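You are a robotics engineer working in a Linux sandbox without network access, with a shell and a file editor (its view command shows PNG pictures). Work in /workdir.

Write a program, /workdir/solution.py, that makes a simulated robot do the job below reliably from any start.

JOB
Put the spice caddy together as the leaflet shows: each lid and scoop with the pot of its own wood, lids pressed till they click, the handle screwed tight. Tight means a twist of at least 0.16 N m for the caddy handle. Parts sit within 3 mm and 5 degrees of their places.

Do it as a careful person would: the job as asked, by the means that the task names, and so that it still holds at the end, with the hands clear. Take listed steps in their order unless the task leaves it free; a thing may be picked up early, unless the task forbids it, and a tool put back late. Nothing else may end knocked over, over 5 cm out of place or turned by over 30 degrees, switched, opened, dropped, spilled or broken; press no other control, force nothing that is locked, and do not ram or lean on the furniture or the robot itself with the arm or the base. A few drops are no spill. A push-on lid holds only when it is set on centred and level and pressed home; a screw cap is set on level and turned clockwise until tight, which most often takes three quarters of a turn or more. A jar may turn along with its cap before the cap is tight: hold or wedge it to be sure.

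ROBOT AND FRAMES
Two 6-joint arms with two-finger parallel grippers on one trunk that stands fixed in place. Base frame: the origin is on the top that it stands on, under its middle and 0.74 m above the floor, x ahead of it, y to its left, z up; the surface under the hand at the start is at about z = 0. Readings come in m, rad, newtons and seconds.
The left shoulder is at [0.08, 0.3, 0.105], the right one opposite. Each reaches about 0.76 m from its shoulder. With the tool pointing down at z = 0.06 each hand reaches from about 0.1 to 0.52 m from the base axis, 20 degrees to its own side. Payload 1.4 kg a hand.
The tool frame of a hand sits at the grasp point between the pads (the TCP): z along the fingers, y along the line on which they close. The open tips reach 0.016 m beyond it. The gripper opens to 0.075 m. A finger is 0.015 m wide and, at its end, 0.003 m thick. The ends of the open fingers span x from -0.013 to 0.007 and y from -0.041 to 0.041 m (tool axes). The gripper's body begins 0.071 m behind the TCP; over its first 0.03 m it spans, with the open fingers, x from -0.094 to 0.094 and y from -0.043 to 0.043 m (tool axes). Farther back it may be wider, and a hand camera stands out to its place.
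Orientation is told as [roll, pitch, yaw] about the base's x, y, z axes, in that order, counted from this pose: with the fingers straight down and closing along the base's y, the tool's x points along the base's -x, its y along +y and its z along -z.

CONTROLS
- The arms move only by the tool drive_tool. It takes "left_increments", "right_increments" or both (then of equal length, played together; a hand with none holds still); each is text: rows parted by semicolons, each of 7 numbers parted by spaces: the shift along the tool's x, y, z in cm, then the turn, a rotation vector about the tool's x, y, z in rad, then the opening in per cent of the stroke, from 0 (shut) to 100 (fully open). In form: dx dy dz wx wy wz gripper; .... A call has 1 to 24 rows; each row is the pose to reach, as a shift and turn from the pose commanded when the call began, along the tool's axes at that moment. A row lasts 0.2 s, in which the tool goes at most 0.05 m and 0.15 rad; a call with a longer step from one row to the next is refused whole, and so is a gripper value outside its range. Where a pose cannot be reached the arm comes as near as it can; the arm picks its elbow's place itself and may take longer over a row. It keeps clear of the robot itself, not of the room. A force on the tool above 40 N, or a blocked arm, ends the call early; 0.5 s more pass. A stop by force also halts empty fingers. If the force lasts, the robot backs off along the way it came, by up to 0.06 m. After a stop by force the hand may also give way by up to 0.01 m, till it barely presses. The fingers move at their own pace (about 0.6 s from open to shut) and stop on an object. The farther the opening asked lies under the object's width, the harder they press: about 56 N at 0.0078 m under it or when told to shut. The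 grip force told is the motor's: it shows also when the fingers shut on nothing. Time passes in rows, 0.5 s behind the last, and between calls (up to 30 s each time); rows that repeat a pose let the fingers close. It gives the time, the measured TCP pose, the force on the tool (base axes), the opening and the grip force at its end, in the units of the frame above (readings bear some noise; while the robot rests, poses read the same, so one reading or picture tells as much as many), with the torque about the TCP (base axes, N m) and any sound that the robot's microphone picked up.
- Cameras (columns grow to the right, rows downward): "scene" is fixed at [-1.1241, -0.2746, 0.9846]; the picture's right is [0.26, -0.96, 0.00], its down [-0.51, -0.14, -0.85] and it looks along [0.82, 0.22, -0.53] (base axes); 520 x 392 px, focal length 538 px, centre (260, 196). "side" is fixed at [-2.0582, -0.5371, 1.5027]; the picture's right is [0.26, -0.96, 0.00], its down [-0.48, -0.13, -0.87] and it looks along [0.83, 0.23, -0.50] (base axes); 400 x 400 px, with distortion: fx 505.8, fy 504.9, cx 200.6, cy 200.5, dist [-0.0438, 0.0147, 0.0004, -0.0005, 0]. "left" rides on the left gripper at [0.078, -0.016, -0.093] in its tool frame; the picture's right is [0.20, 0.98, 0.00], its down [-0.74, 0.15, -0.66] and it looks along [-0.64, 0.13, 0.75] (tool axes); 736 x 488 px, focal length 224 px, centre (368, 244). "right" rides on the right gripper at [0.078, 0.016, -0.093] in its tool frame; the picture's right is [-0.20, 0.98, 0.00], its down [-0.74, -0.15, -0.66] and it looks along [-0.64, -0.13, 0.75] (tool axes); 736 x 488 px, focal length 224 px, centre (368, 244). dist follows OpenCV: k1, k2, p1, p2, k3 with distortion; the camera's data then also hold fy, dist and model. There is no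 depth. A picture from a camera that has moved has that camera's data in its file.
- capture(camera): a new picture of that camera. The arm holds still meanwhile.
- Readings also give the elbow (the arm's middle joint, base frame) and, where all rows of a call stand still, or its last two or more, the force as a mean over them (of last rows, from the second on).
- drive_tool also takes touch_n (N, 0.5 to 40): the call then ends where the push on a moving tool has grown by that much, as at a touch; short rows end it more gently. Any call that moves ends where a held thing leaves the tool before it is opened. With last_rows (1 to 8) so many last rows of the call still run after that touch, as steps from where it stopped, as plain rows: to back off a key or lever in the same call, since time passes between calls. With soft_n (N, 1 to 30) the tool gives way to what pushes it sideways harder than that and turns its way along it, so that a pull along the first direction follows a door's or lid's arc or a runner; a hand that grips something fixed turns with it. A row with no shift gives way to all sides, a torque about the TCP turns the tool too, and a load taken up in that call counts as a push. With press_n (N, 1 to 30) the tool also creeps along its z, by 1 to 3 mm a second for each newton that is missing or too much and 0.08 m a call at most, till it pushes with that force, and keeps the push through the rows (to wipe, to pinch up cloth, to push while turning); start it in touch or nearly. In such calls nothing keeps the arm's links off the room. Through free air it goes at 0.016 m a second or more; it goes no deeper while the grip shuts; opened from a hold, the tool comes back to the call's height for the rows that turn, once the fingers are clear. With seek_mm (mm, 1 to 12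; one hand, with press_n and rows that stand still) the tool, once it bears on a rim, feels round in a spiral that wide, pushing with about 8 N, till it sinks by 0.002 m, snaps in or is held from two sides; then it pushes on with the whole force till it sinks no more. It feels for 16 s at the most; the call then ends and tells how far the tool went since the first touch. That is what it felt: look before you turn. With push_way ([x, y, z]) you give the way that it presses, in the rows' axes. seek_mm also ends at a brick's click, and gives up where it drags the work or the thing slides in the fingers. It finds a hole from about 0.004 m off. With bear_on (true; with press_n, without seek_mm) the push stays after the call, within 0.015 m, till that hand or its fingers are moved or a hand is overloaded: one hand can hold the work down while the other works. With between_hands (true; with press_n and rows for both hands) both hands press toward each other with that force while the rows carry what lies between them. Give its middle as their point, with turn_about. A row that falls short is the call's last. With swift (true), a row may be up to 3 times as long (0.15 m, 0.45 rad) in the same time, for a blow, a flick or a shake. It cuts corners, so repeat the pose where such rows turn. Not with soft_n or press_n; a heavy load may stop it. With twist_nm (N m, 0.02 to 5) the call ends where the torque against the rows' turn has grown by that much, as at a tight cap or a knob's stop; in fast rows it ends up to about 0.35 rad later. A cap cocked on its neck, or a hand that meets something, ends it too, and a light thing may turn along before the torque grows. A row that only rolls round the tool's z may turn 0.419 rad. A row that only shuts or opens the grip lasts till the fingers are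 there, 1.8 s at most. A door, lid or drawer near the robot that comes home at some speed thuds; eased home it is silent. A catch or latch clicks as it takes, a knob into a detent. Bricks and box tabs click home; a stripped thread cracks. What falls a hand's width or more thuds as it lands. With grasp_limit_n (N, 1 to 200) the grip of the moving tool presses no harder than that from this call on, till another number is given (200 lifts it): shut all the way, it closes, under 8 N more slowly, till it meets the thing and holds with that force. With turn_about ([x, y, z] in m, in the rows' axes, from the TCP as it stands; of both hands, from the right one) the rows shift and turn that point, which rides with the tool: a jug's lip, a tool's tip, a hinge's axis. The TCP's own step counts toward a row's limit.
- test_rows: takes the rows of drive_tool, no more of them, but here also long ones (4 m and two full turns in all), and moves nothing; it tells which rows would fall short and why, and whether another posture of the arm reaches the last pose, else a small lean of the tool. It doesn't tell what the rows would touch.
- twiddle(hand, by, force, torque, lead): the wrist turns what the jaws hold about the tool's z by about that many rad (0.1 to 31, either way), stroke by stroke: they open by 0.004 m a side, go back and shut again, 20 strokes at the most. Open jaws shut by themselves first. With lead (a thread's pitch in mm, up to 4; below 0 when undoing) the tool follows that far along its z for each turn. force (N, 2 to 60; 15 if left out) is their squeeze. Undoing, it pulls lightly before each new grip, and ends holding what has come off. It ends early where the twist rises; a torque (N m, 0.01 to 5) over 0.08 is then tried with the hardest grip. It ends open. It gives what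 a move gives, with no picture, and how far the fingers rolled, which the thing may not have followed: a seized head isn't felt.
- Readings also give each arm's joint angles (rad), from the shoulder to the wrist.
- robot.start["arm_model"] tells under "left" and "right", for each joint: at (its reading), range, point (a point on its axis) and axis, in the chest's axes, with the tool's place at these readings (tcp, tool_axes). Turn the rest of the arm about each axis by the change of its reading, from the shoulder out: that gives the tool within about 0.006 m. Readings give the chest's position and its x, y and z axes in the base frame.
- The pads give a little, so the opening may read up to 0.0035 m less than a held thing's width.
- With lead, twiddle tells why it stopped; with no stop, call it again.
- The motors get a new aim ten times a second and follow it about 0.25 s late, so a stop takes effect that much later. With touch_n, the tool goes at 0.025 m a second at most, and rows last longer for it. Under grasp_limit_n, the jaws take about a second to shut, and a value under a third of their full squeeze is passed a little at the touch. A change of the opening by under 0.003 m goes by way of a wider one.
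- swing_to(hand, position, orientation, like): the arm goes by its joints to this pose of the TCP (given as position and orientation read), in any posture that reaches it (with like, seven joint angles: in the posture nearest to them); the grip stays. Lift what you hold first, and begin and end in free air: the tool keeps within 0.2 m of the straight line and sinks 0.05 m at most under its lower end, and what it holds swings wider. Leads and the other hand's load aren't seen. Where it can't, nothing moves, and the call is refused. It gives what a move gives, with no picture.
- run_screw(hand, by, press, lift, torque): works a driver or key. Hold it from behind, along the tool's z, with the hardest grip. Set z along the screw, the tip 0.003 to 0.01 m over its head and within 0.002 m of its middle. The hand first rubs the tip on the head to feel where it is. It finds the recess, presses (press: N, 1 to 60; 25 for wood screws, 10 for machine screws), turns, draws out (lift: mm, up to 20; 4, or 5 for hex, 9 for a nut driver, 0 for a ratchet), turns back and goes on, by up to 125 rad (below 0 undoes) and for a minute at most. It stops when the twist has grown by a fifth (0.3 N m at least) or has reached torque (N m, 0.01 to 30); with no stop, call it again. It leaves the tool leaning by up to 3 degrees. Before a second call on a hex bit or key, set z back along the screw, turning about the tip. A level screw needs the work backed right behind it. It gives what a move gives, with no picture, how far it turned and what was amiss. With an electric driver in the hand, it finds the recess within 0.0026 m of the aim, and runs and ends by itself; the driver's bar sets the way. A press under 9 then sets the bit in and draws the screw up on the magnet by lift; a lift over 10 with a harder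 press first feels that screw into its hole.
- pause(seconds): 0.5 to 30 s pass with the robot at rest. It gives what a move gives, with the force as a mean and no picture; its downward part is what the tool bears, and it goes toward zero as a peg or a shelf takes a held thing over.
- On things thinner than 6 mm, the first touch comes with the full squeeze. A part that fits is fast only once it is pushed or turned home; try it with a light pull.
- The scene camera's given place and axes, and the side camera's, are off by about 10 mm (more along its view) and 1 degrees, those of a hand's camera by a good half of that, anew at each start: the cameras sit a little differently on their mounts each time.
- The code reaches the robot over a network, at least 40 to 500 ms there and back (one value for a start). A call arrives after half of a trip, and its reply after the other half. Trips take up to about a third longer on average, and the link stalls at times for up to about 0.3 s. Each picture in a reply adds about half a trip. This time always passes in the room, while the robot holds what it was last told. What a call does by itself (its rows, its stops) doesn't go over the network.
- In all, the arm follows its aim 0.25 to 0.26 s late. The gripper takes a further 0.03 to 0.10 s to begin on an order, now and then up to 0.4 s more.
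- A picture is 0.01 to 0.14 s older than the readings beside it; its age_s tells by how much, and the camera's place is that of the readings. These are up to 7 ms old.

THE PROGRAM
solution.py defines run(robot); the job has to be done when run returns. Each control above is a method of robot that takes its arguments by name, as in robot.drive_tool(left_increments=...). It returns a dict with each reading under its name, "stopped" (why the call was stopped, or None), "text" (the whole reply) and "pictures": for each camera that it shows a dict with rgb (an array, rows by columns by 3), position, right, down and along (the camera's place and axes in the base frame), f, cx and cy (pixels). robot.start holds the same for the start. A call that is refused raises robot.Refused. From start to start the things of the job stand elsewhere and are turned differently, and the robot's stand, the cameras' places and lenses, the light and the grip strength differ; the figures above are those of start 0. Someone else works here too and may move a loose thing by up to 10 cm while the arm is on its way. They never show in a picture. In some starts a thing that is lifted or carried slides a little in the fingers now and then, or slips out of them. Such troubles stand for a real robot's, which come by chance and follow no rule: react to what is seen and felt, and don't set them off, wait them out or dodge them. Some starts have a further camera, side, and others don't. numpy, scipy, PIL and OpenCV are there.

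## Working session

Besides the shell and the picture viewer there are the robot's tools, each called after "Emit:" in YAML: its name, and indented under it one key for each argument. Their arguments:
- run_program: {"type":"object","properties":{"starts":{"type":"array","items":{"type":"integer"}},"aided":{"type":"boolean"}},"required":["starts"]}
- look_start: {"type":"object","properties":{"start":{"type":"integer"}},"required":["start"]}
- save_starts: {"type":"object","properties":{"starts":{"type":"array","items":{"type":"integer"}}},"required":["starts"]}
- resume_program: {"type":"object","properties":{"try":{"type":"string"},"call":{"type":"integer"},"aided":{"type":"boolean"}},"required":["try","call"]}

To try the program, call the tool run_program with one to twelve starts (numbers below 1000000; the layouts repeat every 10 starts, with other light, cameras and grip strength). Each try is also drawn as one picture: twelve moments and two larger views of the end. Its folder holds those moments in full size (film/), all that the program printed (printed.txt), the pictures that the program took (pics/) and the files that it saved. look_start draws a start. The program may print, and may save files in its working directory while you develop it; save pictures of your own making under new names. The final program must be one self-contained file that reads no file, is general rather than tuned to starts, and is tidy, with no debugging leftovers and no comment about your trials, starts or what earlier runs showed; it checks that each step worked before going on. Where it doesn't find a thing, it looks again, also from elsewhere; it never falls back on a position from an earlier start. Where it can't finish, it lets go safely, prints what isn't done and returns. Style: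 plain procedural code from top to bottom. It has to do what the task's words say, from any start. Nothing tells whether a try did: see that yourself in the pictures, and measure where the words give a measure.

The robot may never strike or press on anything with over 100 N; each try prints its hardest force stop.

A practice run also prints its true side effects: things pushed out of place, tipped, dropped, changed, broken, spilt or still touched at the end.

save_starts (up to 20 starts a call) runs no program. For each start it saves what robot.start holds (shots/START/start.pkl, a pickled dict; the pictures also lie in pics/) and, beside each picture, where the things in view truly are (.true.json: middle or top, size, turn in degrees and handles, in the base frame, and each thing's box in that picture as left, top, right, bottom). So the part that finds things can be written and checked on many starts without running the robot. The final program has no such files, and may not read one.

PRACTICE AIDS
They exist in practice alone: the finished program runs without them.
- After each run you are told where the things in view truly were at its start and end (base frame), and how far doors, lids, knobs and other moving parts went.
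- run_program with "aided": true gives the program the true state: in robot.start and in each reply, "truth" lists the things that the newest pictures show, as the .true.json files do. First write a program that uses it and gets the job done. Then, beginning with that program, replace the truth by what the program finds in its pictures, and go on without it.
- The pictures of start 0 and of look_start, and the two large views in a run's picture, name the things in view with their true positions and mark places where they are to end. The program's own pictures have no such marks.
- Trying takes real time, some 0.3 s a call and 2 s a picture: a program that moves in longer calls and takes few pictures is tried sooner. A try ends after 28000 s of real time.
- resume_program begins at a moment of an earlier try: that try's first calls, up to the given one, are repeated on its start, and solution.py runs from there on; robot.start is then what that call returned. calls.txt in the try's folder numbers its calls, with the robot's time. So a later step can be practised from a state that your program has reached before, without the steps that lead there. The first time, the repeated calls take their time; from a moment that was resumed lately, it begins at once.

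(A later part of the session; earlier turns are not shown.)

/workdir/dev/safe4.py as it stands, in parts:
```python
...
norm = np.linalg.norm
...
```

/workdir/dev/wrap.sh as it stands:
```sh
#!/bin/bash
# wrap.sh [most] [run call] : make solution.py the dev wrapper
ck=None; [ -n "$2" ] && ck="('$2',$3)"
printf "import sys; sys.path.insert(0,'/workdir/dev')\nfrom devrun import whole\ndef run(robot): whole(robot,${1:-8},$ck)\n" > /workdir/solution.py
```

Emit:
run_program:
  starts: [200,201,202,203,204,205,206,207,208,209]

```text
start 200: the program ran to its end; ended at 1046 s after 558 calls; force stops 0; side effects: none; picture: runs/037_start200/film.png
truly, at the start (base frame, m): caddy board middle [0.321, 0.187, 0.017], turned 35.0 degrees; ash spice pot middle [0.747, 0.225, 0.025], turned 57.0 degrees; ash spice scoop middle [0.139, -0.11, 0.021], turned 76.0 degrees; cherry spice pot middle [0.604, 0.258, 0.025], turned 50.0 degrees; cherry spice scoop middle [0.134, 0.094, 0.007], turned 5.0 degrees; walnut spice pot middle [0.513, 0.339, 0.025], turned -159.0 degrees; walnut spice scoop middle [0.248, -0.056, 0.014], turned -103.0 degrees; ash pot lid middle [0.301, -0.2, 0.016], turned -40.0 degrees; cherry pot lid middle [0.492, 0.119, 0.016], turned -145.0 degrees; walnut pot lid middle [-0.037, -0.131, 0.016], turned 59.0 degrees; caddy handle middle [0.778, 0.316, 0.056], turned 139.0 degrees; scoop rest middle [0.187, -0.065, 0.007], turned -131.0 degrees; leaflet middle [0.571, -0.075, 0.133], turned -134.0 degrees
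truly, at the end (base frame, m): caddy board middle [0.318, 0.189, 0.017], turned 35.0 degrees; ash spice pot middle [0.226, 0.181, 0.036], turned -27.0 degrees; ash spice scoop middle [0.286, 0.096, 0.024], turned 35.0 degrees; cherry spice pot middle [0.292, 0.227, 0.036], turned 10.0 degrees; cherry spice scoop middle [0.351, 0.141, 0.024], turned 36.0 degrees; walnut spice pot middle [0.358, 0.272, 0.036], turned -169.0 degrees; walnut spice scoop middle [0.418, 0.187, 0.024], turned 35.0 degrees; ash pot lid middle [0.226, 0.181, 0.071], turned 3.0 degrees; cherry pot lid middle [0.292, 0.227, 0.071], turned 169.0 degrees; walnut pot lid middle [0.358, 0.272, 0.071], turned -47.0 degrees; caddy handle middle [0.323, 0.182, 0.076], turned 129.0 degrees; scoop rest middle [0.187, -0.065, 0.007], turned -130.0 degrees; oiled scoop middle [-0.143, -0.413, 0.024], turned -45.0 degrees
Trying again: the ash scoop does not sit in its place.
The caddy is put together.

start 201: the program ran to its end; ended at 801 s after 471 calls; force stops 0; side effects: none; picture: runs/037_start201/film.png
truly, at the start (base frame, m): caddy board middle [0.357, 0.199, 0.017], turned -91.0 degrees; ash spice pot middle [0.333, 0.426, 0.025], turned 156.0 degrees; ash spice scoop middle [0.17, -0.025, 0.007], turned -119.0 degrees; cherry spice pot middle [0.16, 0.487, 0.025], turned -161.0 degrees; cherry spice scoop middle [0.285, -0.256, 0.007], turned 140.0 degrees; walnut spice pot middle [0.215, 0.631, 0.025], turned 115.0 degrees; walnut spice scoop middle [0.223, 0.132, 0.007], turned 122.0 degrees; ash pot lid middle [0.564, -0.063, 0.016], turned -101.0 degrees; cherry pot lid middle [0.384, 0.013, 0.016], turned 116.0 degrees; walnut pot lid middle [0.488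, -0.27, 0.016], turned -142.0 degrees; caddy handle middle [0.385, 0.544, 0.056], turned -165.0 degrees; leaflet middle [0.571, 0.304, 0.133], turned -92.0 degrees; oiled scoop middle [0.341, -0.543, 0.024], turned 0.0 degrees; scoop rest middle [0.266, -0.08, 0.007], turned -90.0 degrees; oiled scoop middle [0.341, -0.634, 0.024], turned 0.0 degrees; oiled scoop rest middle [0.336, -0.635, 0.007], turned -90.0 degrees
truly, at the end (base frame, m): caddy board middle [0.357, 0.2, 0.017], turned -91.0 degrees; ash spice pot middle [0.405, 0.28, 0.036], turned 123.0 degrees; ash spice scoop middle [0.3, 0.28, 0.024], turned -93.0 degrees; cherry spice pot middle [0.404, 0.199, 0.036], turned -177.0 degrees; cherry spice scoop middle [0.3, 0.202, 0.024], turned -90.0 degrees; walnut spice pot middle [0.402, 0.119, 0.036], turned 24.0 degrees; walnut spice scoop middle [0.298, 0.12, 0.024], turned -91.0 degrees; ash pot lid middle [0.405, 0.28, 0.071], turned -70.0 degrees; cherry pot lid middle [0.404, 0.199, 0.071], turned -169.0 degrees; walnut pot lid middle [0.402, 0.119, 0.071], turned -81.0 degrees; caddy handle middle [0.35, 0.2, 0.076], turned 135.0 degrees; oiled spoon middle [0.158, -0.531, 0.02], turned 0.0 degrees; oiled scoop middle [0.341, -0.543, 0.024], turned 0.0 degrees; oiled spoon middle [0.158, -0.6, 0.02], turned 0.0 degrees; oiled spoon rest middle [0.162, -0.635, 0.007], turned -90.0 degrees; scoop rest middle [0.266, -0.08, 0.007], turned -90.0 degrees
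Trying again: the left arm was stopped: stopped in row 5 (left hand): the held thing left the tool; the commanded pose is now the measured one.
Trying again: the ash pot is not where it was.
Trying again: the left arm was stopped: stopped in row 9 (left hand): the held thing left the tool; the commanded pose is now the measured one.
The caddy is put together.

start 202: the program ran to its end; ended at 794 s after 466 calls; force stops 0; side effects: none; picture: runs/037_start202/film.png
truly, at the start (base frame, m): caddy board middle [0.253, 0.122, 0.017], turned 153.0 degrees; ash spice pot middle [0.352, 0.512, 0.025], turned -99.0 degrees; ash spice scoop middle [0.185, -0.263, 0.007], turned 20.0 degrees; cherry spice pot middle [0.316, 0.341, 0.025], turned 3.0 degrees; cherry spice scoop middle [0.175, -0.204, 0.007], turned -178.0 degrees; walnut spice pot middle [0.452, 0.354, 0.025], turned -175.0 degrees; walnut spice scoop middle [0.492, -0.306, 0.007], turned -71.0 degrees; ash pot lid middle [0.348, -0.342, 0.016], turned 21.0 degrees; cherry pot lid middle [0.454, -0.044, 0.016], turned -133.0 degrees; walnut pot lid middle [0.447, -0.171, 0.016], turned 19.0 degrees; caddy handle middle [0.262, 0.48, 0.056], turned 7.0 degrees; scoop rest middle [0.293, -0.158, 0.007], turned -115.0 degrees; leaflet middle [0.611, 0.113, 0.133], turned -89.0 degrees; oiled scoop middle [0.341, -0.643, 0.024], turned 0.0 degrees; oiled spoon middle [0.158, -0.631, 0.02], turned 0.0 degrees
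truly, at the end (base frame, m): caddy board middle [0.256, 0.121, 0.017], turned 152.0 degrees; ash spice pot middle [0.305, 0.042, 0.036], turned -172.0 degrees; ash spice scoop middle [0.354, 0.135, 0.024], turned 152.0 degrees; cherry spice pot middle [0.233, 0.08, 0.036], turned -70.0 degrees; cherry spice scoop middle [0.283, 0.173, 0.024], turned 152.0 degrees; walnut spice pot middle [0.163, 0.118, 0.036], turned 127.0 degrees; walnut spice scoop middle [0.212, 0.212, 0.024], turned 150.0 degrees; ash pot lid middle [0.305, 0.042, 0.071], turned 97.0 degrees; cherry pot lid middle [0.233, 0.08, 0.071], turned -103.0 degrees; walnut pot lid middle [0.163, 0.118, 0.071], turned 80.0 degrees; caddy handle middle [0.259, 0.128, 0.076], turned -64.0 degrees; scoop rest middle [0.293, -0.158, 0.007], turned -115.0 degrees; oiled spoon middle [0.158, -0.631, 0.02], turned 0.0 degrees; oiled scoop middle [0.341, -0.643, 0.024], turned 0.0 degrees; oiled spoon middle [0.158, -0.7, 0.02], turned 0.0 degrees; oiled spoon rest middle [0.162, -0.735, 0.007], turned -90.0 degrees
The caddy is put together.

start 203: the program ran to its end; ended at 934 s after 501 calls; force stops 0; side effects: none; picture: runs/037_start203/film.png
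truly, at the start (base frame, m): caddy board middle [0.458, 0.194, 0.017], turned -68.0 degrees; ash spice pot middle [0.677, 0.343, 0.025], turned -96.0 degrees; ash spice scoop middle [0.222, -0.102, 0.007], turned 117.0 degrees; cherry spice pot middle [0.728, 0.218, 0.025], turned 29.0 degrees; cherry spice scoop middle [0.344, -0.03, 0.007], turned -28.0 degrees; walnut spice pot middle [0.473, 0.446, 0.025], turned 28.0 degrees; walnut spice scoop middle [0.248, 0.136, 0.007], turned -7.0 degrees; ash pot lid middle [-0.001, -0.125, 0.016], turned -52.0 degrees; cherry pot lid middle [0.098, 0.091, 0.016], turned -71.0 degrees; walnut pot lid middle [0.256, -0.188, 0.016], turned 132.0 degrees; caddy handle middle [0.591, 0.485, 0.056], turned -29.0 degrees; scoop rest middle [0.131, -0.032, 0.007], turned -135.0 degrees; leaflet middle [0.596, -0.038, 0.133], turned -135.0 degrees
truly, at the end (base frame, m): caddy board middle [0.461, 0.193, 0.017], turned -69.0 degrees; ash spice pot middle [0.475, 0.285, 0.036], turned -104.0 degrees; ash spice scoop middle [0.379, 0.245, 0.024], turned -68.0 degrees; cherry spice pot middle [0.504, 0.209, 0.036], turned 67.0 degrees; cherry spice scoop middle [0.408, 0.172, 0.024], turned -68.0 degrees; walnut spice pot middle [0.533, 0.135, 0.036], turned 4.0 degrees; walnut spice scoop middle [0.437, 0.098, 0.024], turned -69.0 degrees; ash pot lid middle [0.475, 0.285, 0.071], turned 128.0 degrees; cherry pot lid middle [0.504, 0.209, 0.071], turned 33.0 degrees; walnut pot lid middle [0.533, 0.135, 0.071], turned -169.0 degrees; caddy handle middle [0.454, 0.19, 0.076], turned -69.0 degrees; scoop rest middle [0.131, -0.032, 0.007], turned -135.0 degrees; oiled scoop middle [-0.143, -0.413, 0.024], turned -45.0 degrees
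Trying again: the cherry pot is not to be seen in the fingers.
The caddy is put together.

start 204: the program ran to its end; ended at 985 s after 479 calls; force stops 0; side effects: none; picture: runs/037_start204/film.png
truly, at the start (base frame, m): caddy board middle [0.378, 0.251, 0.017], turned -88.0 degrees; ash spice pot middle [0.379, 0.466, 0.025], turned 27.0 degrees; ash spice scoop middle [0.455, -0.253, 0.007], turned 118.0 degrees; cherry spice pot middle [0.529, 0.523, 0.025], turned -146.0 degrees; cherry spice scoop middle [0.213, 0.116, 0.007], turned 179.0 degrees; walnut spice pot middle [0.216, 0.24, 0.025], turned -170.0 degrees; walnut spice scoop middle [0.359, -0.176, 0.007], turned -99.0 degrees; ash pot lid middle [0.44, -0.147, 0.016], turned 146.0 degrees; cherry pot lid middle [0.424, 0.003, 0.016], turned -40.0 degrees; walnut pot lid middle [0.075, -0.082, 0.016], turned -30.0 degrees; caddy handle middle [0.254, 0.432, 0.056], turned 166.0 degrees; oiled scoop middle [0.341, -0.543, 0.024], turned 0.0 degrees; scoop rest middle [0.266, -0.08, 0.007], turned -90.0 degrees; oiled spoon middle [0.158, -0.531, 0.02], turned 0.0 degrees; oiled scoop middle [0.341, -0.634, 0.024], turned 0.0 degrees; oiled scoop rest middle [0.336, -0.635, 0.007], turned -90.0 degrees
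truly, at the end (base frame, m): caddy board middle [0.378, 0.253, 0.017], turned -89.0 degrees; ash spice pot middle [0.423, 0.334, 0.036], turned 13.0 degrees; ash spice scoop middle [0.319, 0.331, 0.024], turned -88.0 degrees; cherry spice pot middle [0.424, 0.254, 0.036], turned -115.0 degrees; cherry spice scoop middle [0.32, 0.252, 0.024], turned -89.0 degrees; walnut spice pot middle [0.426, 0.175, 0.036], turned 146.0 degrees; walnut spice scoop middle [0.322, 0.173, 0.024], turned -89.0 degrees; ash pot lid middle [0.423, 0.334, 0.071], turned -154.0 degrees; cherry pot lid middle [0.424, 0.254, 0.071], turned 35.0 degrees; walnut pot lid middle [0.426, 0.175, 0.071], turned -165.0 degrees; caddy handle middle [0.37, 0.253, 0.076], turned 122.0 degrees; oiled spoon middle [0.158, -0.531, 0.02], turned 0.0 degrees; oiled scoop middle [0.341, -0.543, 0.024], turned 0.0 degrees; oiled spoon middle [0.158, -0.6, 0.02], turned 0.0 degrees; oiled spoon rest middle [0.162, -0.635, 0.007], turned -90.0 degrees; scoop rest middle [0.266, -0.08, 0.007], turned -90.0 degrees
The caddy is put together.

start 205: the program ran to its end; ended at 797 s after 446 calls; force stops 0; side effects: none; picture: runs/037_start205/film.png
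truly, at the start (base frame, m): caddy board middle [0.383, 0.206, 0.017], turned 102.0 degrees; ash spice pot middle [0.283, 0.549, 0.025], turned 169.0 degrees; ash spice scoop middle [0.416, -0.243, 0.007], turned -36.0 degrees; cherry spice pot middle [0.217, 0.422, 0.025], turned 103.0 degrees; cherry spice scoop middle [0.277, 0.016, 0.007], turned -167.0 degrees; walnut spice pot middle [0.506, 0.478, 0.025], turned -23.0 degrees; walnut spice scoop middle [0.197, -0.221, 0.007], turned 80.0 degrees; ash pot lid middle [0.162, -0.012, 0.016], turned -130.0 degrees; cherry pot lid middle [0.431, 0.002, 0.016], turned 93.0 degrees; walnut pot lid middle [0.423, -0.099, 0.016], turned 11.0 degrees; caddy handle middle [0.228, 0.314, 0.056], turned 77.0 degrees; scoop rest middle [0.321, -0.111, 0.007], turned -89.0 degrees; oiled scoop middle [0.341, -0.543, 0.024], turned 0.0 degrees; oiled spoon middle [0.158, -0.531, 0.02], turned 0.0 degrees; oiled scoop middle [0.341, -0.634, 0.024], turned 0.0 degrees; oiled scoop rest middle [0.336, -0.635, 0.007], turned -90.0 degrees
truly, at the end (base frame, m): caddy board middle [0.382, 0.205, 0.017], turned 102.0 degrees; ash spice pot middle [0.354, 0.118, 0.036], turned 46.0 degrees; ash spice scoop middle [0.455, 0.139, 0.024], turned 102.0 degrees; cherry spice pot middle [0.337, 0.196, 0.036], turned -51.0 degrees; cherry spice scoop middle [0.439, 0.217, 0.024], turned 102.0 degrees; walnut spice pot middle [0.321, 0.274, 0.036], turned -12.0 degrees; walnut spice scoop middle [0.422, 0.295, 0.024], turned 102.0 degrees; ash pot lid middle [0.354, 0.118, 0.071], turned -86.0 degrees; cherry pot lid middle [0.337, 0.196, 0.071], turned 138.0 degrees; walnut pot lid middle [0.321, 0.274, 0.071], turned 55.0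 degrees; caddy handle middle [0.39, 0.206, 0.076], turned 16.0 degrees; oiled spoon middle [0.158, -0.531, 0.02], turned 0.0 degrees; oiled scoop middle [0.341, -0.543, 0.024], turned 0.0 degrees; oiled spoon middle [0.158, -0.6, 0.02], turned 0.0 degrees; scoop rest middle [0.321, -0.111, 0.007], turned -89.0 degrees; oiled spoon rest middle [0.162, -0.635, 0.007], turned -90.0 degrees
Trying again: the ash scoop is not where it was.
The caddy is put together.

start 206: the program ran to its end; ended at 812 s after 491 calls; force stops 0; side effects: none; picture: runs/037_start206/film.png
truly, at the start (base frame, m): caddy board middle [0.266, 0.211, 0.017], turned -21.0 degrees; ash spice pot middle [0.307, 0.491, 0.025], turned 151.0 degrees; ash spice scoop middle [0.12, -0.046, 0.007], turned -8.0 degrees; cherry spice pot middle [0.398, 0.544, 0.025], turned -101.0 degrees; cherry spice scoop middle [0.142, -0.127, 0.007], turned -164.0 degrees; walnut spice pot middle [0.277, 0.393, 0.025], turned -106.0 degrees; walnut spice scoop middle [0.195, 0.023, 0.007], turned 48.0 degrees; ash pot lid middle [0.335, -0.315, 0.016], turned -18.0 degrees; cherry pot lid middle [0.358, -0.152, 0.016], turned -47.0 degrees; walnut pot lid middle [0.475, -0.152, 0.016], turned 1.0 degrees; caddy handle middle [0.164, 0.492, 0.056], turned -53.0 degrees; leaflet middle [0.531, 0.139, 0.133], turned -89.0 degrees; scoop rest middle [0.226, -0.11, 0.007], turned -85.0 degrees; oiled scoop middle [0.291, -0.593, 0.024], turned 0.0 degrees; oiled spoon middle [0.108, -0.581, 0.02], turned 0.0 degrees; oiled scoop middle [0.291, -0.684, 0.024], turned 0.0 degrees
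truly, at the end (base frame, m): caddy board middle [0.267, 0.212, 0.017], turned -22.0 degrees; ash spice pot middle [0.209, 0.285, 0.036], turned 160.0 degrees; ash spice scoop middle [0.172, 0.187, 0.024], turned -22.0 degrees; cherry spice pot middle [0.284, 0.256, 0.036], turned -3.0 degrees; cherry spice scoop middle [0.246, 0.158, 0.024], turned -22.0 degrees; walnut spice pot middle [0.359, 0.226, 0.036], turned -145.0 degrees; walnut spice scoop middle [0.321, 0.128, 0.024], turned -21.0 degrees; ash pot lid middle [0.209, 0.285, 0.071], turned 118.0 degrees; cherry pot lid middle [0.284, 0.256, 0.071], turned -62.0 degrees; walnut pot lid middle [0.359, 0.226, 0.071], turned 75.0 degrees; caddy handle middle [0.264, 0.205, 0.076], turned -130.0 degrees; scoop rest middle [0.226, -0.11, 0.007], turned -85.0 degrees; oiled scoop middle [0.291, -0.593, 0.024], turned 0.0 degrees; oiled spoon middle [0.108, -0.581, 0.02], turned 0.0 degrees; oiled spoon middle [0.108, -0.65, 0.02], turned 0.0 degrees; oiled scoop middle [0.291, -0.684, 0.024], turned 0.0 degrees
Trying again: the right arm did not get where it was sent.
Trying again: the cherry scoop is not where it was.
Trying again: the walnut scoop does not sit in its place.
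The caddy is put together.

start 207: the program ran to its end; ended at 1019 s after 532 calls; force stops 0; side effects: none; picture: runs/037_start207/film.png
truly, at the start (base frame, m): caddy board middle [0.332, 0.231, 0.017], turned -93.0 degrees; ash spice pot middle [0.352, 0.689, 0.025], turned 32.0 degrees; ash spice scoop middle [0.493, -0.194, 0.007], turned -43.0 degrees; cherry spice pot middle [0.454, 0.43, 0.025], turned 52.0 degrees; cherry spice scoop middle [0.186, 0.035, 0.007], turned -180.0 degrees; walnut spice pot middle [0.261, 0.423, 0.025], turned -1.0 degrees; walnut spice scoop middle [0.197, -0.181, 0.007], turned -165.0 degrees; ash pot lid middle [0.572, -0.058, 0.016], turned -165.0 degrees; cherry pot lid middle [0.189, 0.098, 0.016], turned 176.0 degrees; walnut pot lid middle [0.378, 0.027, 0.016], turned -66.0 degrees; caddy handle middle [0.162, 0.234, 0.056], turned 94.0 degrees; leaflet middle [0.607, 0.248, 0.133], turned -91.0 degrees; oiled scoop middle [0.341, -0.543, 0.024], turned 0.0 degrees; scoop rest middle [0.266, -0.08, 0.007], turned -90.0 degrees; oiled spoon middle [0.158, -0.531, 0.02], turned 0.0 degrees; oiled scoop middle [0.341, -0.634, 0.024], turned 0.0 degrees
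truly, at the end (base frame, m): caddy board middle [0.335, 0.231, 0.017], turned -93.0 degrees; ash spice pot middle [0.385, 0.307, 0.036], turned -16.0 degrees; ash spice scoop middle [0.283, 0.313, 0.024], turned -93.0 degrees; cherry spice pot middle [0.382, 0.228, 0.036], turned -173.0 degrees; cherry spice scoop middle [0.277, 0.233, 0.024], turned -93.0 degrees; walnut spice pot middle [0.376, 0.148, 0.036], turned -67.0 degrees; walnut spice scoop middle [0.273, 0.154, 0.024], turned -93.0 degrees; ash pot lid middle [0.385, 0.307, 0.071], turned -44.0 degrees; cherry pot lid middle [0.382, 0.228, 0.071], turned -95.0 degrees; walnut pot lid middle [0.376, 0.148, 0.071], turned -50.0 degrees; caddy handle middle [0.327, 0.231, 0.076], turned 75.0 degrees; oiled spoon middle [0.158, -0.531, 0.02], turned 0.0 degrees; oiled scoop middle [0.341, -0.543, 0.024], turned 0.0 degrees; oiled spoon middle [0.158, -0.6, 0.02], turned 0.0 degrees; oiled spoon rest middle [0.162, -0.635, 0.007], turned -90.0 degrees; oiled scoop middle [0.341, -0.634, 0.024], turned 0.0 degrees
Trying again: the ash scoop does not sit in its place.
Trying again: the right arm was stopped: stopped in row 6 (right hand): the held thing left the tool; the commanded pose is now the measured one.
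Trying again: the left arm was stopped: stopped in row 9 (left hand): the held thing left the tool; the commanded pose is now the measured one.
The caddy is put together.

start 208: the program ran to its end; ended at 955 s after 512 calls; force stops 0; side effects: none; picture: runs/037_start208/film.png
truly, at the start (base frame, m): caddy board middle [0.392, 0.144, 0.017], turned -142.0 degrees; ash spice pot middle [0.679, 0.351, 0.025], turned -57.0 degrees; ash spice scoop middle [0.319, -0.067, 0.007], turned 55.0 degrees; cherry spice pot middle [0.39, 0.386, 0.025], turned 97.0 degrees; cherry spice scoop middle [0.26, -0.212, 0.007], turned 39.0 degrees; walnut spice pot middle [0.573, 0.259, 0.025], turned 167.0 degrees; walnut spice scoop middle [0.092, -0.112, 0.017], turned 153.0 degrees; ash pot lid middle [0.039, 0.144, 0.016], turned -108.0 degrees; cherry pot lid middle [0.228, -0.09, 0.016], turned -136.0 degrees; walnut pot lid middle [0.263, 0.259, 0.016], turned -83.0 degrees; caddy handle middle [0.518, 0.5, 0.056], turned -124.0 degrees; scoop rest middle [0.12, -0.055, 0.007], turned -150.0 degrees; leaflet middle [0.547, -0.066, 0.133], turned -129.0 degrees
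truly, at the end (base frame, m): caddy board middle [0.395, 0.139, 0.017], turned -142.0 degrees; ash spice pot middle [0.486, 0.152, 0.036], turned -123.0 degrees; ash spice scoop middle [0.422, 0.233, 0.024], turned -142.0 degrees; cherry spice pot middle [0.423, 0.103, 0.036], turned 44.0 degrees; cherry spice scoop middle [0.359, 0.185, 0.024], turned -142.0 degrees; walnut spice pot middle [0.359, 0.053, 0.036], turned 130.0 degrees; walnut spice scoop middle [0.296, 0.135, 0.024], turned -142.0 degrees; ash pot lid middle [0.486, 0.152, 0.071], turned -93.0 degrees; cherry pot lid middle [0.423, 0.103, 0.071], turned -91.0 degrees; walnut pot lid middle [0.359, 0.053, 0.071], turned -97.0 degrees; caddy handle middle [0.39, 0.145, 0.076], turned -161.0 degrees; scoop rest middle [0.119, -0.054, 0.007], turned -151.0 degrees; oiled scoop middle [-0.143, -0.413, 0.024], turned -45.0 degrees; leaflet middle [0.547, -0.066, 0.133], turned -129.0 degrees
Trying again: the ash scoop does not sit in its place.
Trying again: the fingers did not close on the walnut scoop as they should.
Trying again: the walnut scoop does not sit in its place.
The caddy is put together.

start 209: the program ran to its end; ended at 830 s after 484 calls; force stops 0; side effects: none; picture: runs/037_start209/film.png
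truly, at the start (base frame, m): caddy board middle [0.239, 0.179, 0.017], turned 94.0 degrees; ash spice pot middle [0.221, 0.443, 0.025], turned 81.0 degrees; ash spice scoop middle [0.423, -0.329, 0.007], turned -162.0 degrees; cherry spice pot middle [0.548, 0.397, 0.025], turned -94.0 degrees; cherry spice scoop middle [0.312, -0.328, 0.007], turned 12.0 degrees; walnut spice pot middle [0.419, 0.33, 0.025], turned -78.0 degrees; walnut spice scoop middle [0.186, -0.15, 0.007], turned 18.0 degrees; ash pot lid middle [0.156, -0.033, 0.016], turned 167.0 degrees; cherry pot lid middle [0.414, 0.082, 0.016], turned 12.0 degrees; walnut pot lid middle [0.337, -0.129, 0.016], turned 95.0 degrees; caddy handle middle [0.492, 0.473, 0.056], turned 19.0 degrees; scoop rest middle [0.266, -0.18, 0.007], turned -90.0 degrees; oiled scoop middle [0.341, -0.643, 0.024], turned 0.0 degrees; oiled spoon middle [0.158, -0.631, 0.02], turned 0.0 degrees; leaflet middle [0.6, 0.079, 0.133], turned -92.0 degrees
truly, at the end (base frame, m): caddy board middle [0.237, 0.177, 0.017], turned 94.0 degrees; ash spice pot middle [0.197, 0.094, 0.036], turned -20.0 degrees; ash spice scoop middle [0.301, 0.101, 0.024], turned 95.0 degrees; cherry spice pot middle [0.191, 0.174, 0.036], turned -91.0 degrees; cherry spice scoop middle [0.294, 0.181, 0.024], turned 95.0 degrees; walnut spice pot middle [0.185, 0.253, 0.036], turned 16.0 degrees; walnut spice scoop middle [0.289, 0.26, 0.024], turned 94.0 degrees; ash pot lid middle [0.197, 0.094, 0.071], turned -177.0 degrees; cherry pot lid middle [0.191, 0.174, 0.071], turned 13.0 degrees; walnut pot lid middle [0.185, 0.253, 0.071], turned 142.0 degrees; caddy handle middle [0.245, 0.177, 0.076], turned -19.0 degrees; scoop rest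 middle [0.266, -0.18, 0.007], turned -90.0 degrees; oiled spoon middle [0.158, -0.631, 0.02], turned 0.0 degrees; oiled scoop middle [0.341, -0.643, 0.024], turned 0.0 degrees; oiled spoon middle [0.158, -0.7, 0.02], turned 0.0 degrees; oiled spoon rest middle [0.162, -0.735, 0.007], turned -90.0 degrees
Trying again: the walnut lid did not go into its place.
The caddy is put together.
```

```bash
cd /workdir; cat > dev/endchk.py <<'E'
"endchk.py < text : lines 'start bx by yaw | 10 x (x y z yaw)' in the printed order"
import sys,numpy as np
P=[(-80,46.3,36.5),(-80,-57.6,24.3),(0,46.3,36.5),(0,-57.6,24.3),(80,46.3,36.5),(80,-57.6,24.3),(-80,46.3,71.3),(0,46.3,71.3),(80,46.3,71.3),(0,-7.5,76)]
N='apot ascoop cpot cscoop wpot wscoop alid clid wlid handle'.split()
for l in sys.stdin:
    a,b=l.split('|'); s,bx,by,yaw=map(float,a.split()); T=[list(map(float,x.split())) for x in b.split(';')]
    best=None
    for dy in np.arange(-.5,.51,.1):
        c,n=np.cos(np.radians(yaw+dy)),np.sin(np.radians(yaw+dy))
        e=[np.linalg.norm([bx+c*p[0]-n*p[1]-t[0],by+n*p[0]+c*p[1]-t[1],p[2]-t[2]]) for p,t in zip(P,T)]
        if best is None or sum(np.square(e))<sum(np.square(best)): best=e
    print(int(s),'worst %.1f mm (%s)'%(max(best),N[int(np.argmax(best))]),'scoop yaw',[round((t[3]-yaw+180)%360-180) for t in T if len(t)>3])
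E
python dev/endchk.py <<'E'
200 318 189 35|226 181 36;286 96 24 35;292 227 36;351 141 24 36;358 272 36;418 187 24 35;226 181 71;292 227 71;358 272 71;323 182 76
201 357 200 -91|405 280 36;300 280 24 -93;404 199 36;300 202 24 -90;402 119 36;298 120 24 -91;405 280 71;404 199 71;402 119 71;350 200 76
202 256 121 152|305 42 36;354 135 24 152;233 80 36;283 173 24 152;163 118 36;212 212 24 150;305 42 71;233 80 71;163 118 71;259 128 76
203 461 193 -69|475 285 36;379 245 24 -68;504 209 36;408 172 24 -68;533 135 36;437 98 24 -69;475 285 71;504 209 71;533 135 71;454 190 76
204 378 253 -89|423 334 36;319 331 24 -88;424 254 36;320 252 24 -89;426 175 36;322 173 24 -89;423 334 71;424 254 71;426 175 71;370 253 76
205 382 205 102|354 118 36;455 139 24 102;337 196 36;439 217 24 102;321 274 36;422 295 24 102;354 118 71;337 196 71;321 274 71;390 206 76
206 267 212 -22|209 285 36;172 187 24 -22;284 256 36;246 158 24 -22;359 226 36;321 128 24 -21;209 285 71;284 256 71;359 226 71;264 205 76
207 335 231 -93|385 307 36;283 313 24 -93;382 228 36;277 233 24 -93;376 148 36;273 154 24 -93;385 307 71;382 228 71;376 148 71;327 231 76
208 395 139 -142|486 152 36;422 233 24 -142;423 103 36;359 185 24 -142;359 53 36;296 135 24 -142;486 152 71;423 103 71;359 53 71;390 145 76
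209 237 177 94|197 94 36;301 101 24 95;191 174 36;294 181 24 95;185 253 36;289 260 24 94;197 94 71;191 174 71;185 253 71;245 177 76
E
```

```text
200 worst 1.5 mm (wscoop) scoop yaw [0, 1, 0]
201 worst 1.3 mm (cscoop) scoop yaw [-2, 1, 0]
202 worst 2.6 mm (wscoop) scoop yaw [0, 0, -2]
203 worst 1.7 mm (ascoop) scoop yaw [1, 1, 0]
204 worst 1.2 mm (wscoop) scoop yaw [1, 0, 0]
205 worst 1.3 mm (apot) scoop yaw [0, 0, 0]
206 worst 1.3 mm (wscoop) scoop yaw [0, 0, 1]
207 worst 1.6 mm (apot) scoop yaw [0, 0, 0]
208 worst 1.4 mm (wpot) scoop yaw [0, 0, 0]
209 worst 1.1 mm (wscoop) scoop yaw [1, 1, 0]
```

View /workdir/runs/037_start207/film.png

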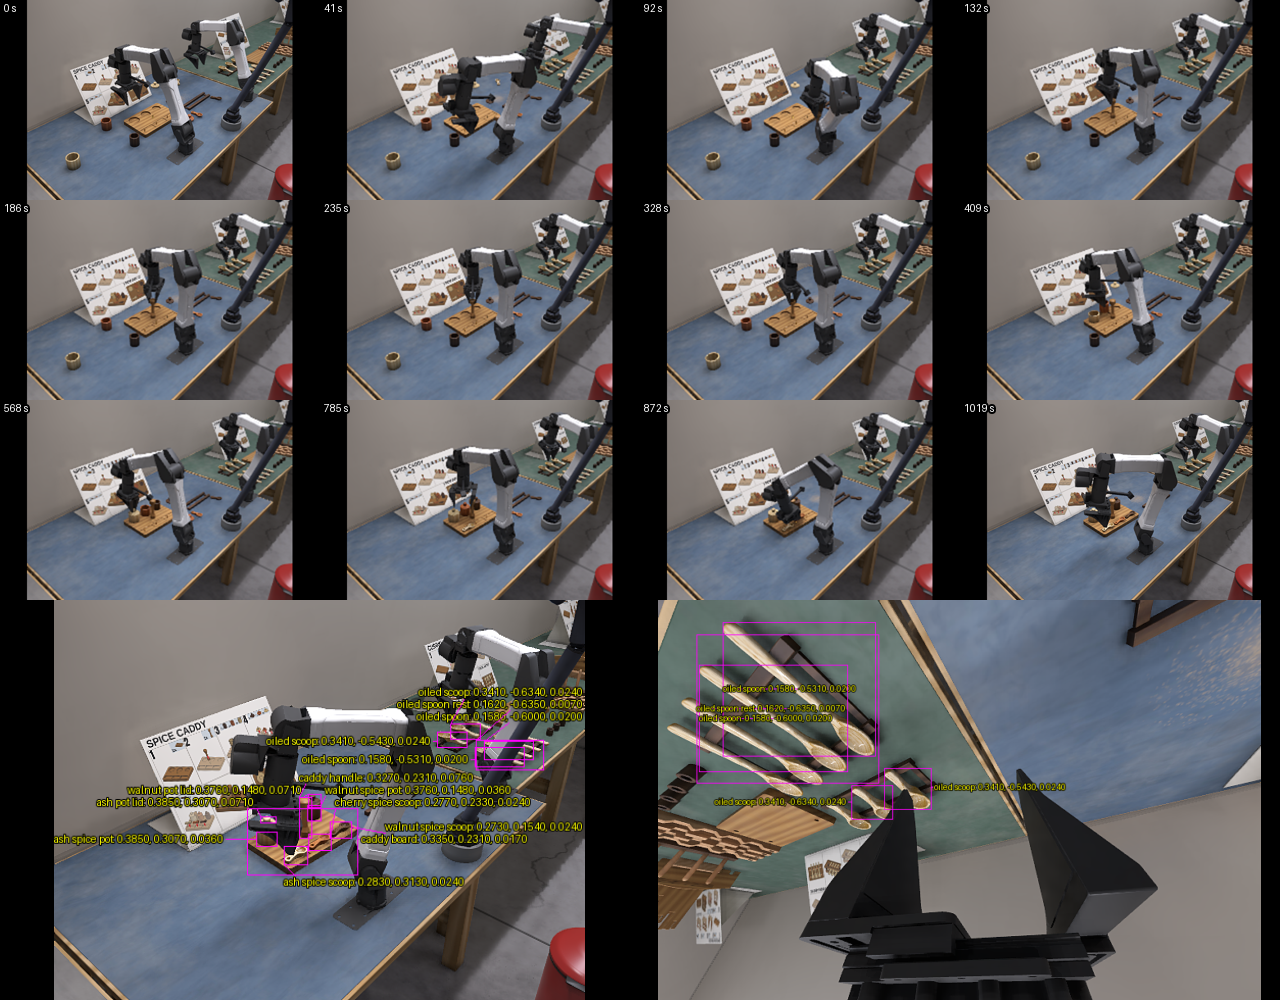

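```bash
cd /workdir; ls runs/037_start208 runs/037_start208/pics | tail -130 | tr '\n' ' '; cat dev/mont.py; grep -h "placed .* scoop" runs/032*/notes.txt | awk '{$1="";print}' | sort -u | head -70
```

```text
280_left.json 280_left.png 284_left.json 284_left.png 292_left.json 292_left.png 294_left.json 294_left.png 297_left.json 297_left.png 304_left.json 304_left.png 306_left.json 306_left.png 309_left.json 309_left.png 321_left.json 321_left.png 323_left.json 323_left.png 326_left.json 326_left.png 333_left.json 333_left.png 335_left.json 335_left.png 338_left.json 338_left.png 348_left.json 348_left.png 351_left.json 351_left.png 354_left.json 354_left.png 360_left.json 360_left.png 362_left.json 362_left.png 365_left.json 365_left.png 376_left.json 376_left.png 378_left.json 378_left.png 381_left.json 381_left.png 390_left.json 390_left.png 393_left.json 393_left.png 396_left.json 396_left.png 404_left.json 404_left.png 406_left.json 406_left.png 409_left.json 409_left.png 411_left.json 411_left.png 414_left.json 414_left.png 417_left.json 417_left.png 424_left.json 424_left.png 426_left.json 426_left.png 430_left.json 430_left.png 438_left.json 438_left.png 441_right.json 441_right.png 444_right.json 444_right.png 451_right.json 451_right.png 453_right.json 453_right.png 461_left.json 461_left.png 464_left.json 464_left.png 471_left.json 471_left.png 474_left.json 474_left.png 477_left.json 477_left.png 485_left.json 485_left.png 488_left.json 488_left.png 491_left.json 491_left.png 503_right.json 503_right.png 506_right.json 506_right.png 512_right.json 512_right.png 514_right.json 514_right.png 518_right.json 518_right.png 526_right.json 526_right.png 528_right.json 528_right.png 530_right.json 530_right.png 532_right.json 532_right.png 535_left.json 535_left.png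 538_left.json 538_left.png 545_left.json 545_left.png 547_left.json 547_left.png 550_left.json 550_left.png 558_left.json 558_left.png 560_left.json 560_left.png 562_left.json 562_left.png "python mont.py run a b [cols] : montage of the program's pictures a..b (by order)"
import glob,cv2,numpy as np,sys
fs=[f for f in sorted(glob.glob(glob.glob(f'/workdir/runs/{sys.argv[1]}*')[0]+'/pics/*.png'))]
a,b=int(sys.argv[2]),int(sys.argv[3]); c=int(sys.argv[4]) if len(sys.argv)>4 else 3
ims=[]
for f in fs[a:b]:
    im=cv2.resize(cv2.imread(f),(1440//c,int(1440//c*488/736)),interpolation=cv2.INTER_AREA); cv2.putText(im,f.split('/')[-1][:-4],(5,20),0,.6,(0,0,255),2); ims.append(im)
while len(ims)%c: ims.append(ims[0]*0)
cv2.imwrite('/workdir/pics/m.png',np.vstack([np.hstack(ims[i:i+c]) for i in range(0,len(ims),c)])); print(len(fs))
 placed ash scoop [ 0. -0.4 -0.3 -0.4 -0.3 0.5]
 placed ash scoop [ 0.1 -0.1 -0.1 0.8 -0.1 0.6]
 placed ash scoop [ 0.2 -0.2 -0.5 -0.1 -0.1 0.7]
 placed ash scoop [ 0.2 -0.5 -0.2 -1.1 -0.1 0.5]
 placed ash scoop [ 0.2 0.6 -0. -0.8 -0.5 -0.4]
 placed ash scoop [ 0.5 0.4 -0. 0.4 -0.5 0.3]
 placed ash scoop [ 0.6 -0.3 -0.3 -0.4 -0.4 -0.4]
 placed ash scoop [ 0.6 -1. -0.2 -0. 0.1 0.1]
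 placed ash scoop [ 0.7 0.2 -0.2 0.2 -0.2 0.3]
 placed ash scoop [ 0.7 0.4 -0.1 -0.4 -0.7 -0.4]
 placed ash scoop [ 1. -0.9 -0.3 -0.6 -0.3 0.2]
 placed ash scoop [-0.1 -0. -0.4 -0.7 -0.4 0.2]
 placed ash scoop [-0.2 -0.4 -1.1 0.4 -0. -0. ]
 placed ash scoop [-0.3 -0.7 -0.2 0.8 -0.2 0.9]
 placed ash scoop [-0.3 -0.7 -1.2 0.4 0.2 0. ]
 placed ash scoop [-0.4 0.8 -0.5 -0. -0.3 0.2]
 placed ash scoop [-0.6 -1. -0.2 0.4 0.3 -2.4]
 placed ash scoop [-0.6 -1.1 -1.2 0.5 0. -0.1]
 placed ash scoop [-0.8 -1.3 -0.2 -0.2 -0.2 -2.5]
 placed ash scoop [-0.9 -3.3 -1.5 -1.4 -1.3 -6.7]
 placed ash scoop [-1. -0.9 -0.7 0.4 -0.1 0.5]
 placed ash scoop [-1.2 -3.4 -0.1 1.7 -1. -5.8]
 placed ash scoop [-1.4 -3.2 0.2 1.3 -0.6 -5.9]
 placed ash scoop [-1.5 -3.9 -0.6 -1.4 -0.6 -6.4]
 placed cherry scoop [ 0.2 -1.3 -1. -0.4 -0.7 0.3]
 placed cherry scoop [ 0.3 -0.3 -0.6 -1.2 0.5 0.3]
 placed cherry scoop [ 0.5 -1.3 -1.2 -0.1 -0.9 0.4]
 placed cherry scoop [ 0.6 -0.3 -0.5 -1.7 0.5 0. ]
 placed cherry scoop [ 0.6 -1.4 -1.1 -1. -0.6 -0.3]
 placed cherry scoop [ 0.6 0.5 -1.5 -0.3 -1.2 0.8]
 placed cherry scoop [ 0.7 -1.5 -1.5 0.9 -1.3 0.4]
 placed cherry scoop [ 0.9 0.5 -1.2 -0.3 0.4 0.6]
 placed cherry scoop [ 1. 0.4 -1.2 -1.2 0. 1.2]
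 placed cherry scoop [-0.1 0. -1. -0.5 -0.6 0.2]
 placed cherry scoop [-0.2 -0. -0.9 -0.6 -0.9 0.6]
 placed cherry scoop [-0.2 0.1 -1. -1.4 -0.9 0.2]
 placed cherry scoop [-0.2 0.2 -0.9 -2.1 -1.1 -0.6]
 placed cherry scoop [-0.2 0.3 -1.1 0.4 -0.4 0.1]
 placed cherry scoop [-0.3 0.1 -0.7 -2.7 -0.6 -0.4]
 placed cherry scoop [-0.4 -1.4 -0.1 0.3 -0.5 -0.2]
 placed cherry scoop [-0.4 0. -0.5 -1.5 -1. 0. ]
 placed cherry scoop [-0.4 0.2 -1.1 0. -1.5 -0.6]
 placed cherry scoop [-0.6 -1.1 -0.6 1.6 -0.8 1. ]
 placed cherry scoop [-1. 0.4 -0.3 0.2 -0.5 -0.3]
 placed walnut scoop [ 0. -0.6 -0.6 -0. -1. 0.1]
 placed walnut scoop [ 0. -0.6 -1.5 -0.8 -0.7 1.6]
 placed walnut scoop [ 0.1 0.8 0. -0.3 0.2 0.2]
 placed walnut scoop [ 0.1 0.9 -0.2 -0.9 0.5 0.8]
 placed walnut scoop [ 0.4 0.5 -0.3 -0.4 0.2 0.1]
 placed walnut scoop [ 0.7 0.1 0.2 -0. -0.1 -0.7]
 placed walnut scoop [ 0.8 -0.1 -0.1 -0.5 -0.2 -0.8]
 placed walnut scoop [-0. -0.4 -0.8 -0.2 -1.1 -0.5]
 placed walnut scoop [-0. -0.6 -1.1 -0.6 -0.7 1.2]
 placed walnut scoop [-0. 1.2 -1.2 1.1 1.3 0.7]
 placed walnut scoop [-0.1 1. -1.3 -0.8 -1.4 0.6]
 placed walnut scoop [-0.3 -0.3 -0.3 -0. -1.3 0.3]
 placed walnut scoop [-0.3 1.1 -0.8 -0.8 -0.7 0.6]
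 placed walnut scoop [-0.4 -0.3 -0.2 0.4 -0.8 0.7]
 placed walnut scoop [-0.4 -1.7 -0. -0.9 -0.4 -0.4]
 placed walnut scoop [-0.6 -1.2 -0.5 -0.2 -0.7 -0.9]
 placed walnut scoop [-0.7 0.4 -1.3 -0.2 0.2 0.2]
 placed walnut scoop [-1.1 0.9 -1.2 1.5 0.7 0.4]
 placed walnut scoop [-1.2 -1.1 -0.1 -0.5 0.2 -2.6]
 placed walnut scoop [-1.3 -1.3 -0.2 -0.6 0.4 -2.4]
```

```bash
cd /workdir; grep -l "placed ash scoop \[-1.4 -3.2" runs/032*/notes.txt; f=$(grep -l "placed ash scoop \[-1.4 -3.2" runs/032*/notes.txt); n=$(grep -n "placed ash scoop \[-[01].. -3" $f | head -1 | cut -d: -f1); sed -n "$((n-42)),$((n+3))p" $f | grep -v "  see" | cut -c1-140; sed -n '/^def set_fingers/,/^def /p;/^def relax/,/^def /p;/^def follow/,/^def /p;/^def nudge/,/^def /p' src/70_move.py; dev/wrap.sh 8
```

```text
runs/032_start138/notes.txt
341 drive l 7  miss [-0.3 -0.9  1.1] F [2.5, -2.9, 0.7] 0.0502  
342 drive l 7  miss [ 0.2 -0.6  1.9] F [1.7, -1.7, 0.5] 0.0502  
343 drive l 4  miss [-0.   0.1 -0.7] F [1.3, -1.7, 0.4] 0.0502  
343 at grasp [ 0.1 -0.2  0.6 -0.5 -0.2  0.2]
344 drive l 1  miss [-0.3 -0.  -0.9] F [2.1, -2.4, 1.0] 0.0278  
344 gripped ash scoop 0.0278 0.03 59.5
345 drive l 5  miss [-1.1  1.1 -5. ] F [-0.5, 0.0, -0.9] 0.0278  
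345 lift [-0.63, 0.66, -1.64]
346 drive l 5  miss [-1.6 -1.  -0.1] F [0.4, 0.6, -1.4] 0.0278  
347    held tight 0.79 70 [-0.2 -0.1  0.5 -0.   0.3  0.1]
347    held wide 0.9 83 [ 0.1 -0.3  0.8  1.2  0.1  0.5]
347 travel left 4 [11. 21. 91. 64. 99. 48.]
349 drive l 31  miss [ 3.6 -1.4  2.5] F [1.8, -0.9, 2.2] 0.0278  
350    held tight 0.78 71 [ 0.  -0.  -0.  -0.  -0.1  0.1]
350    held wide 0.79 73 [-0.7 -0.3 -0.7  0.2 -0.1  0.5]
351 drive l 7  miss [-0.5  0.1  0.1] F [-0.4, -0.8, 1.4] 0.0278  
352 drive l 6  miss [-0.4  0.5  0.5] F [0.1, -0.2, 0.8] 0.0278  
352 line up [-0.1 -0.7 24.6  0.4 -0.3  0.1]
353    held tight 0.73 67 [ 0.  -0.   0.  -0.   0.   0.1]
353    held wide 0.75 69 [-0.9 -0.4 -0.8  0.3  0.3  0.4]
354 drive l 5  miss [-0.1  0.4  0.4] F [-0.3, -0.1, 0.5] 0.0278  
355 drive l 5  miss [ 0.6  0.  -0.3] F [0.5, 0.1, 1.0] 0.0278  
355 line up [-0.6  0.3 14.8  0.2 -0.3  0. ]
356 drive l 7  miss [0.3 0.4 2. ] F [1.4, 0.5, 2.6] 0.0278  
356 lowered [-0.6 -0.1 -0.9  0.3  0.2  0.1]
357 drive l 2  miss [0.4 0.7 0.6] F [0.9, -0.8, 1.8] 0.0278  
358 drive l 1  miss [-1.2  1.2 -0.1] F [1.4, 0.1, 0.8] 0.0357  
359 drive l 5  miss [-1.8  0.7 -4.3] F [-0.2, -0.2, -1.8] 0.0357  
359 lift [-0.38, 0.02, -1.75]
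360 drive l 5  miss [ 0.7  0.5 -0.5] F [-0.1, 0.3, -2.1] 0.0357  
361 placed ash scoop [-1.4 -3.2  0.2  1.3 -0.6 -5.9]
361 travel left 2 [ 4. 30. 72. 78. 90. 53.]
362 drive l 5  miss [-0.7  0.5  3.7] F [-4.3, 0.0, -2.3] 0.0748  
def follow(job, hand, line, rests=2, touching=False):
    """Goes along rows of joint readings, and comes to rest at the last."""
    if drive(job, hand, [*line] + [line[-1]] * rests, touching):
        raise Setback(f"the {hand} arm was stopped: {job.reply['stopped']}")


def travel(job, hand, joints):
def nudge(job, hand, tool, point):
    """Eases the tool toward a pose, caring most for where a point of it comes to be sideways.

    A joint that turns back lands less surely than one that goes on, so it is left still where the others can make up for it.
    """
    joints = job.joints[hand]
    wanted = straight(job, hand, tool)[-1] - joints
    levers = levers_of(true_tool(job, hand, joints + wanted + NUDGES) @ shift(*point))
    levers /= np.array([0.3 * MM, 0.3 * MM, 1.2 * MM, 0.5 * DEG, 0.5 * DEG, 0.7 * DEG])[:, None]
    choices = []
    for free in map(np.array, product([False, True], repeat=6)):
        step = np.zeros(6)
        step[free] = np.linalg.lstsq(levers[:, free], levers @ wanted, rcond=None)[0]
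        scatter = free * (0.5e-3 + 0.25 * np.abs(PLAY * np.sign(step) - np.clip(job.leads[hand], -PLAY, PLAY)))
        choices.append((np.sum((levers @ (step - wanted)) ** 2) + np.sum((levers * scatter) ** 2), step))
    step = min(choices, key=lambda choice: choice[0])[1]
    follow(job, hand, np.linspace(joints, joints + step, 3 + int(np.abs(step).max() / 0.012))[1:])
    short = norm((tool_at(hand, job.joints[hand]) - tool_at(hand, joints + step))[:3, 3])
    if norm(job.reply[hand + "_ft_force"]) > 12 and short > 4 * MM:
        raise Setback(f"the {hand} hand has met something")


def relax(job, hand):
def relax(job, hand):
    """Takes back the part of the command that presses on something."""
    drive(job, hand, [job.joints[hand]] * 2, True, 0 * PLAY)


def bearing_down(job, hand, joints, point, force):
def set_fingers(job, hand, opening, **options):
    job.openings[hand] = min(opening, STROKE)
    drive(job, hand, [job.joints[hand]], True, **options)
```

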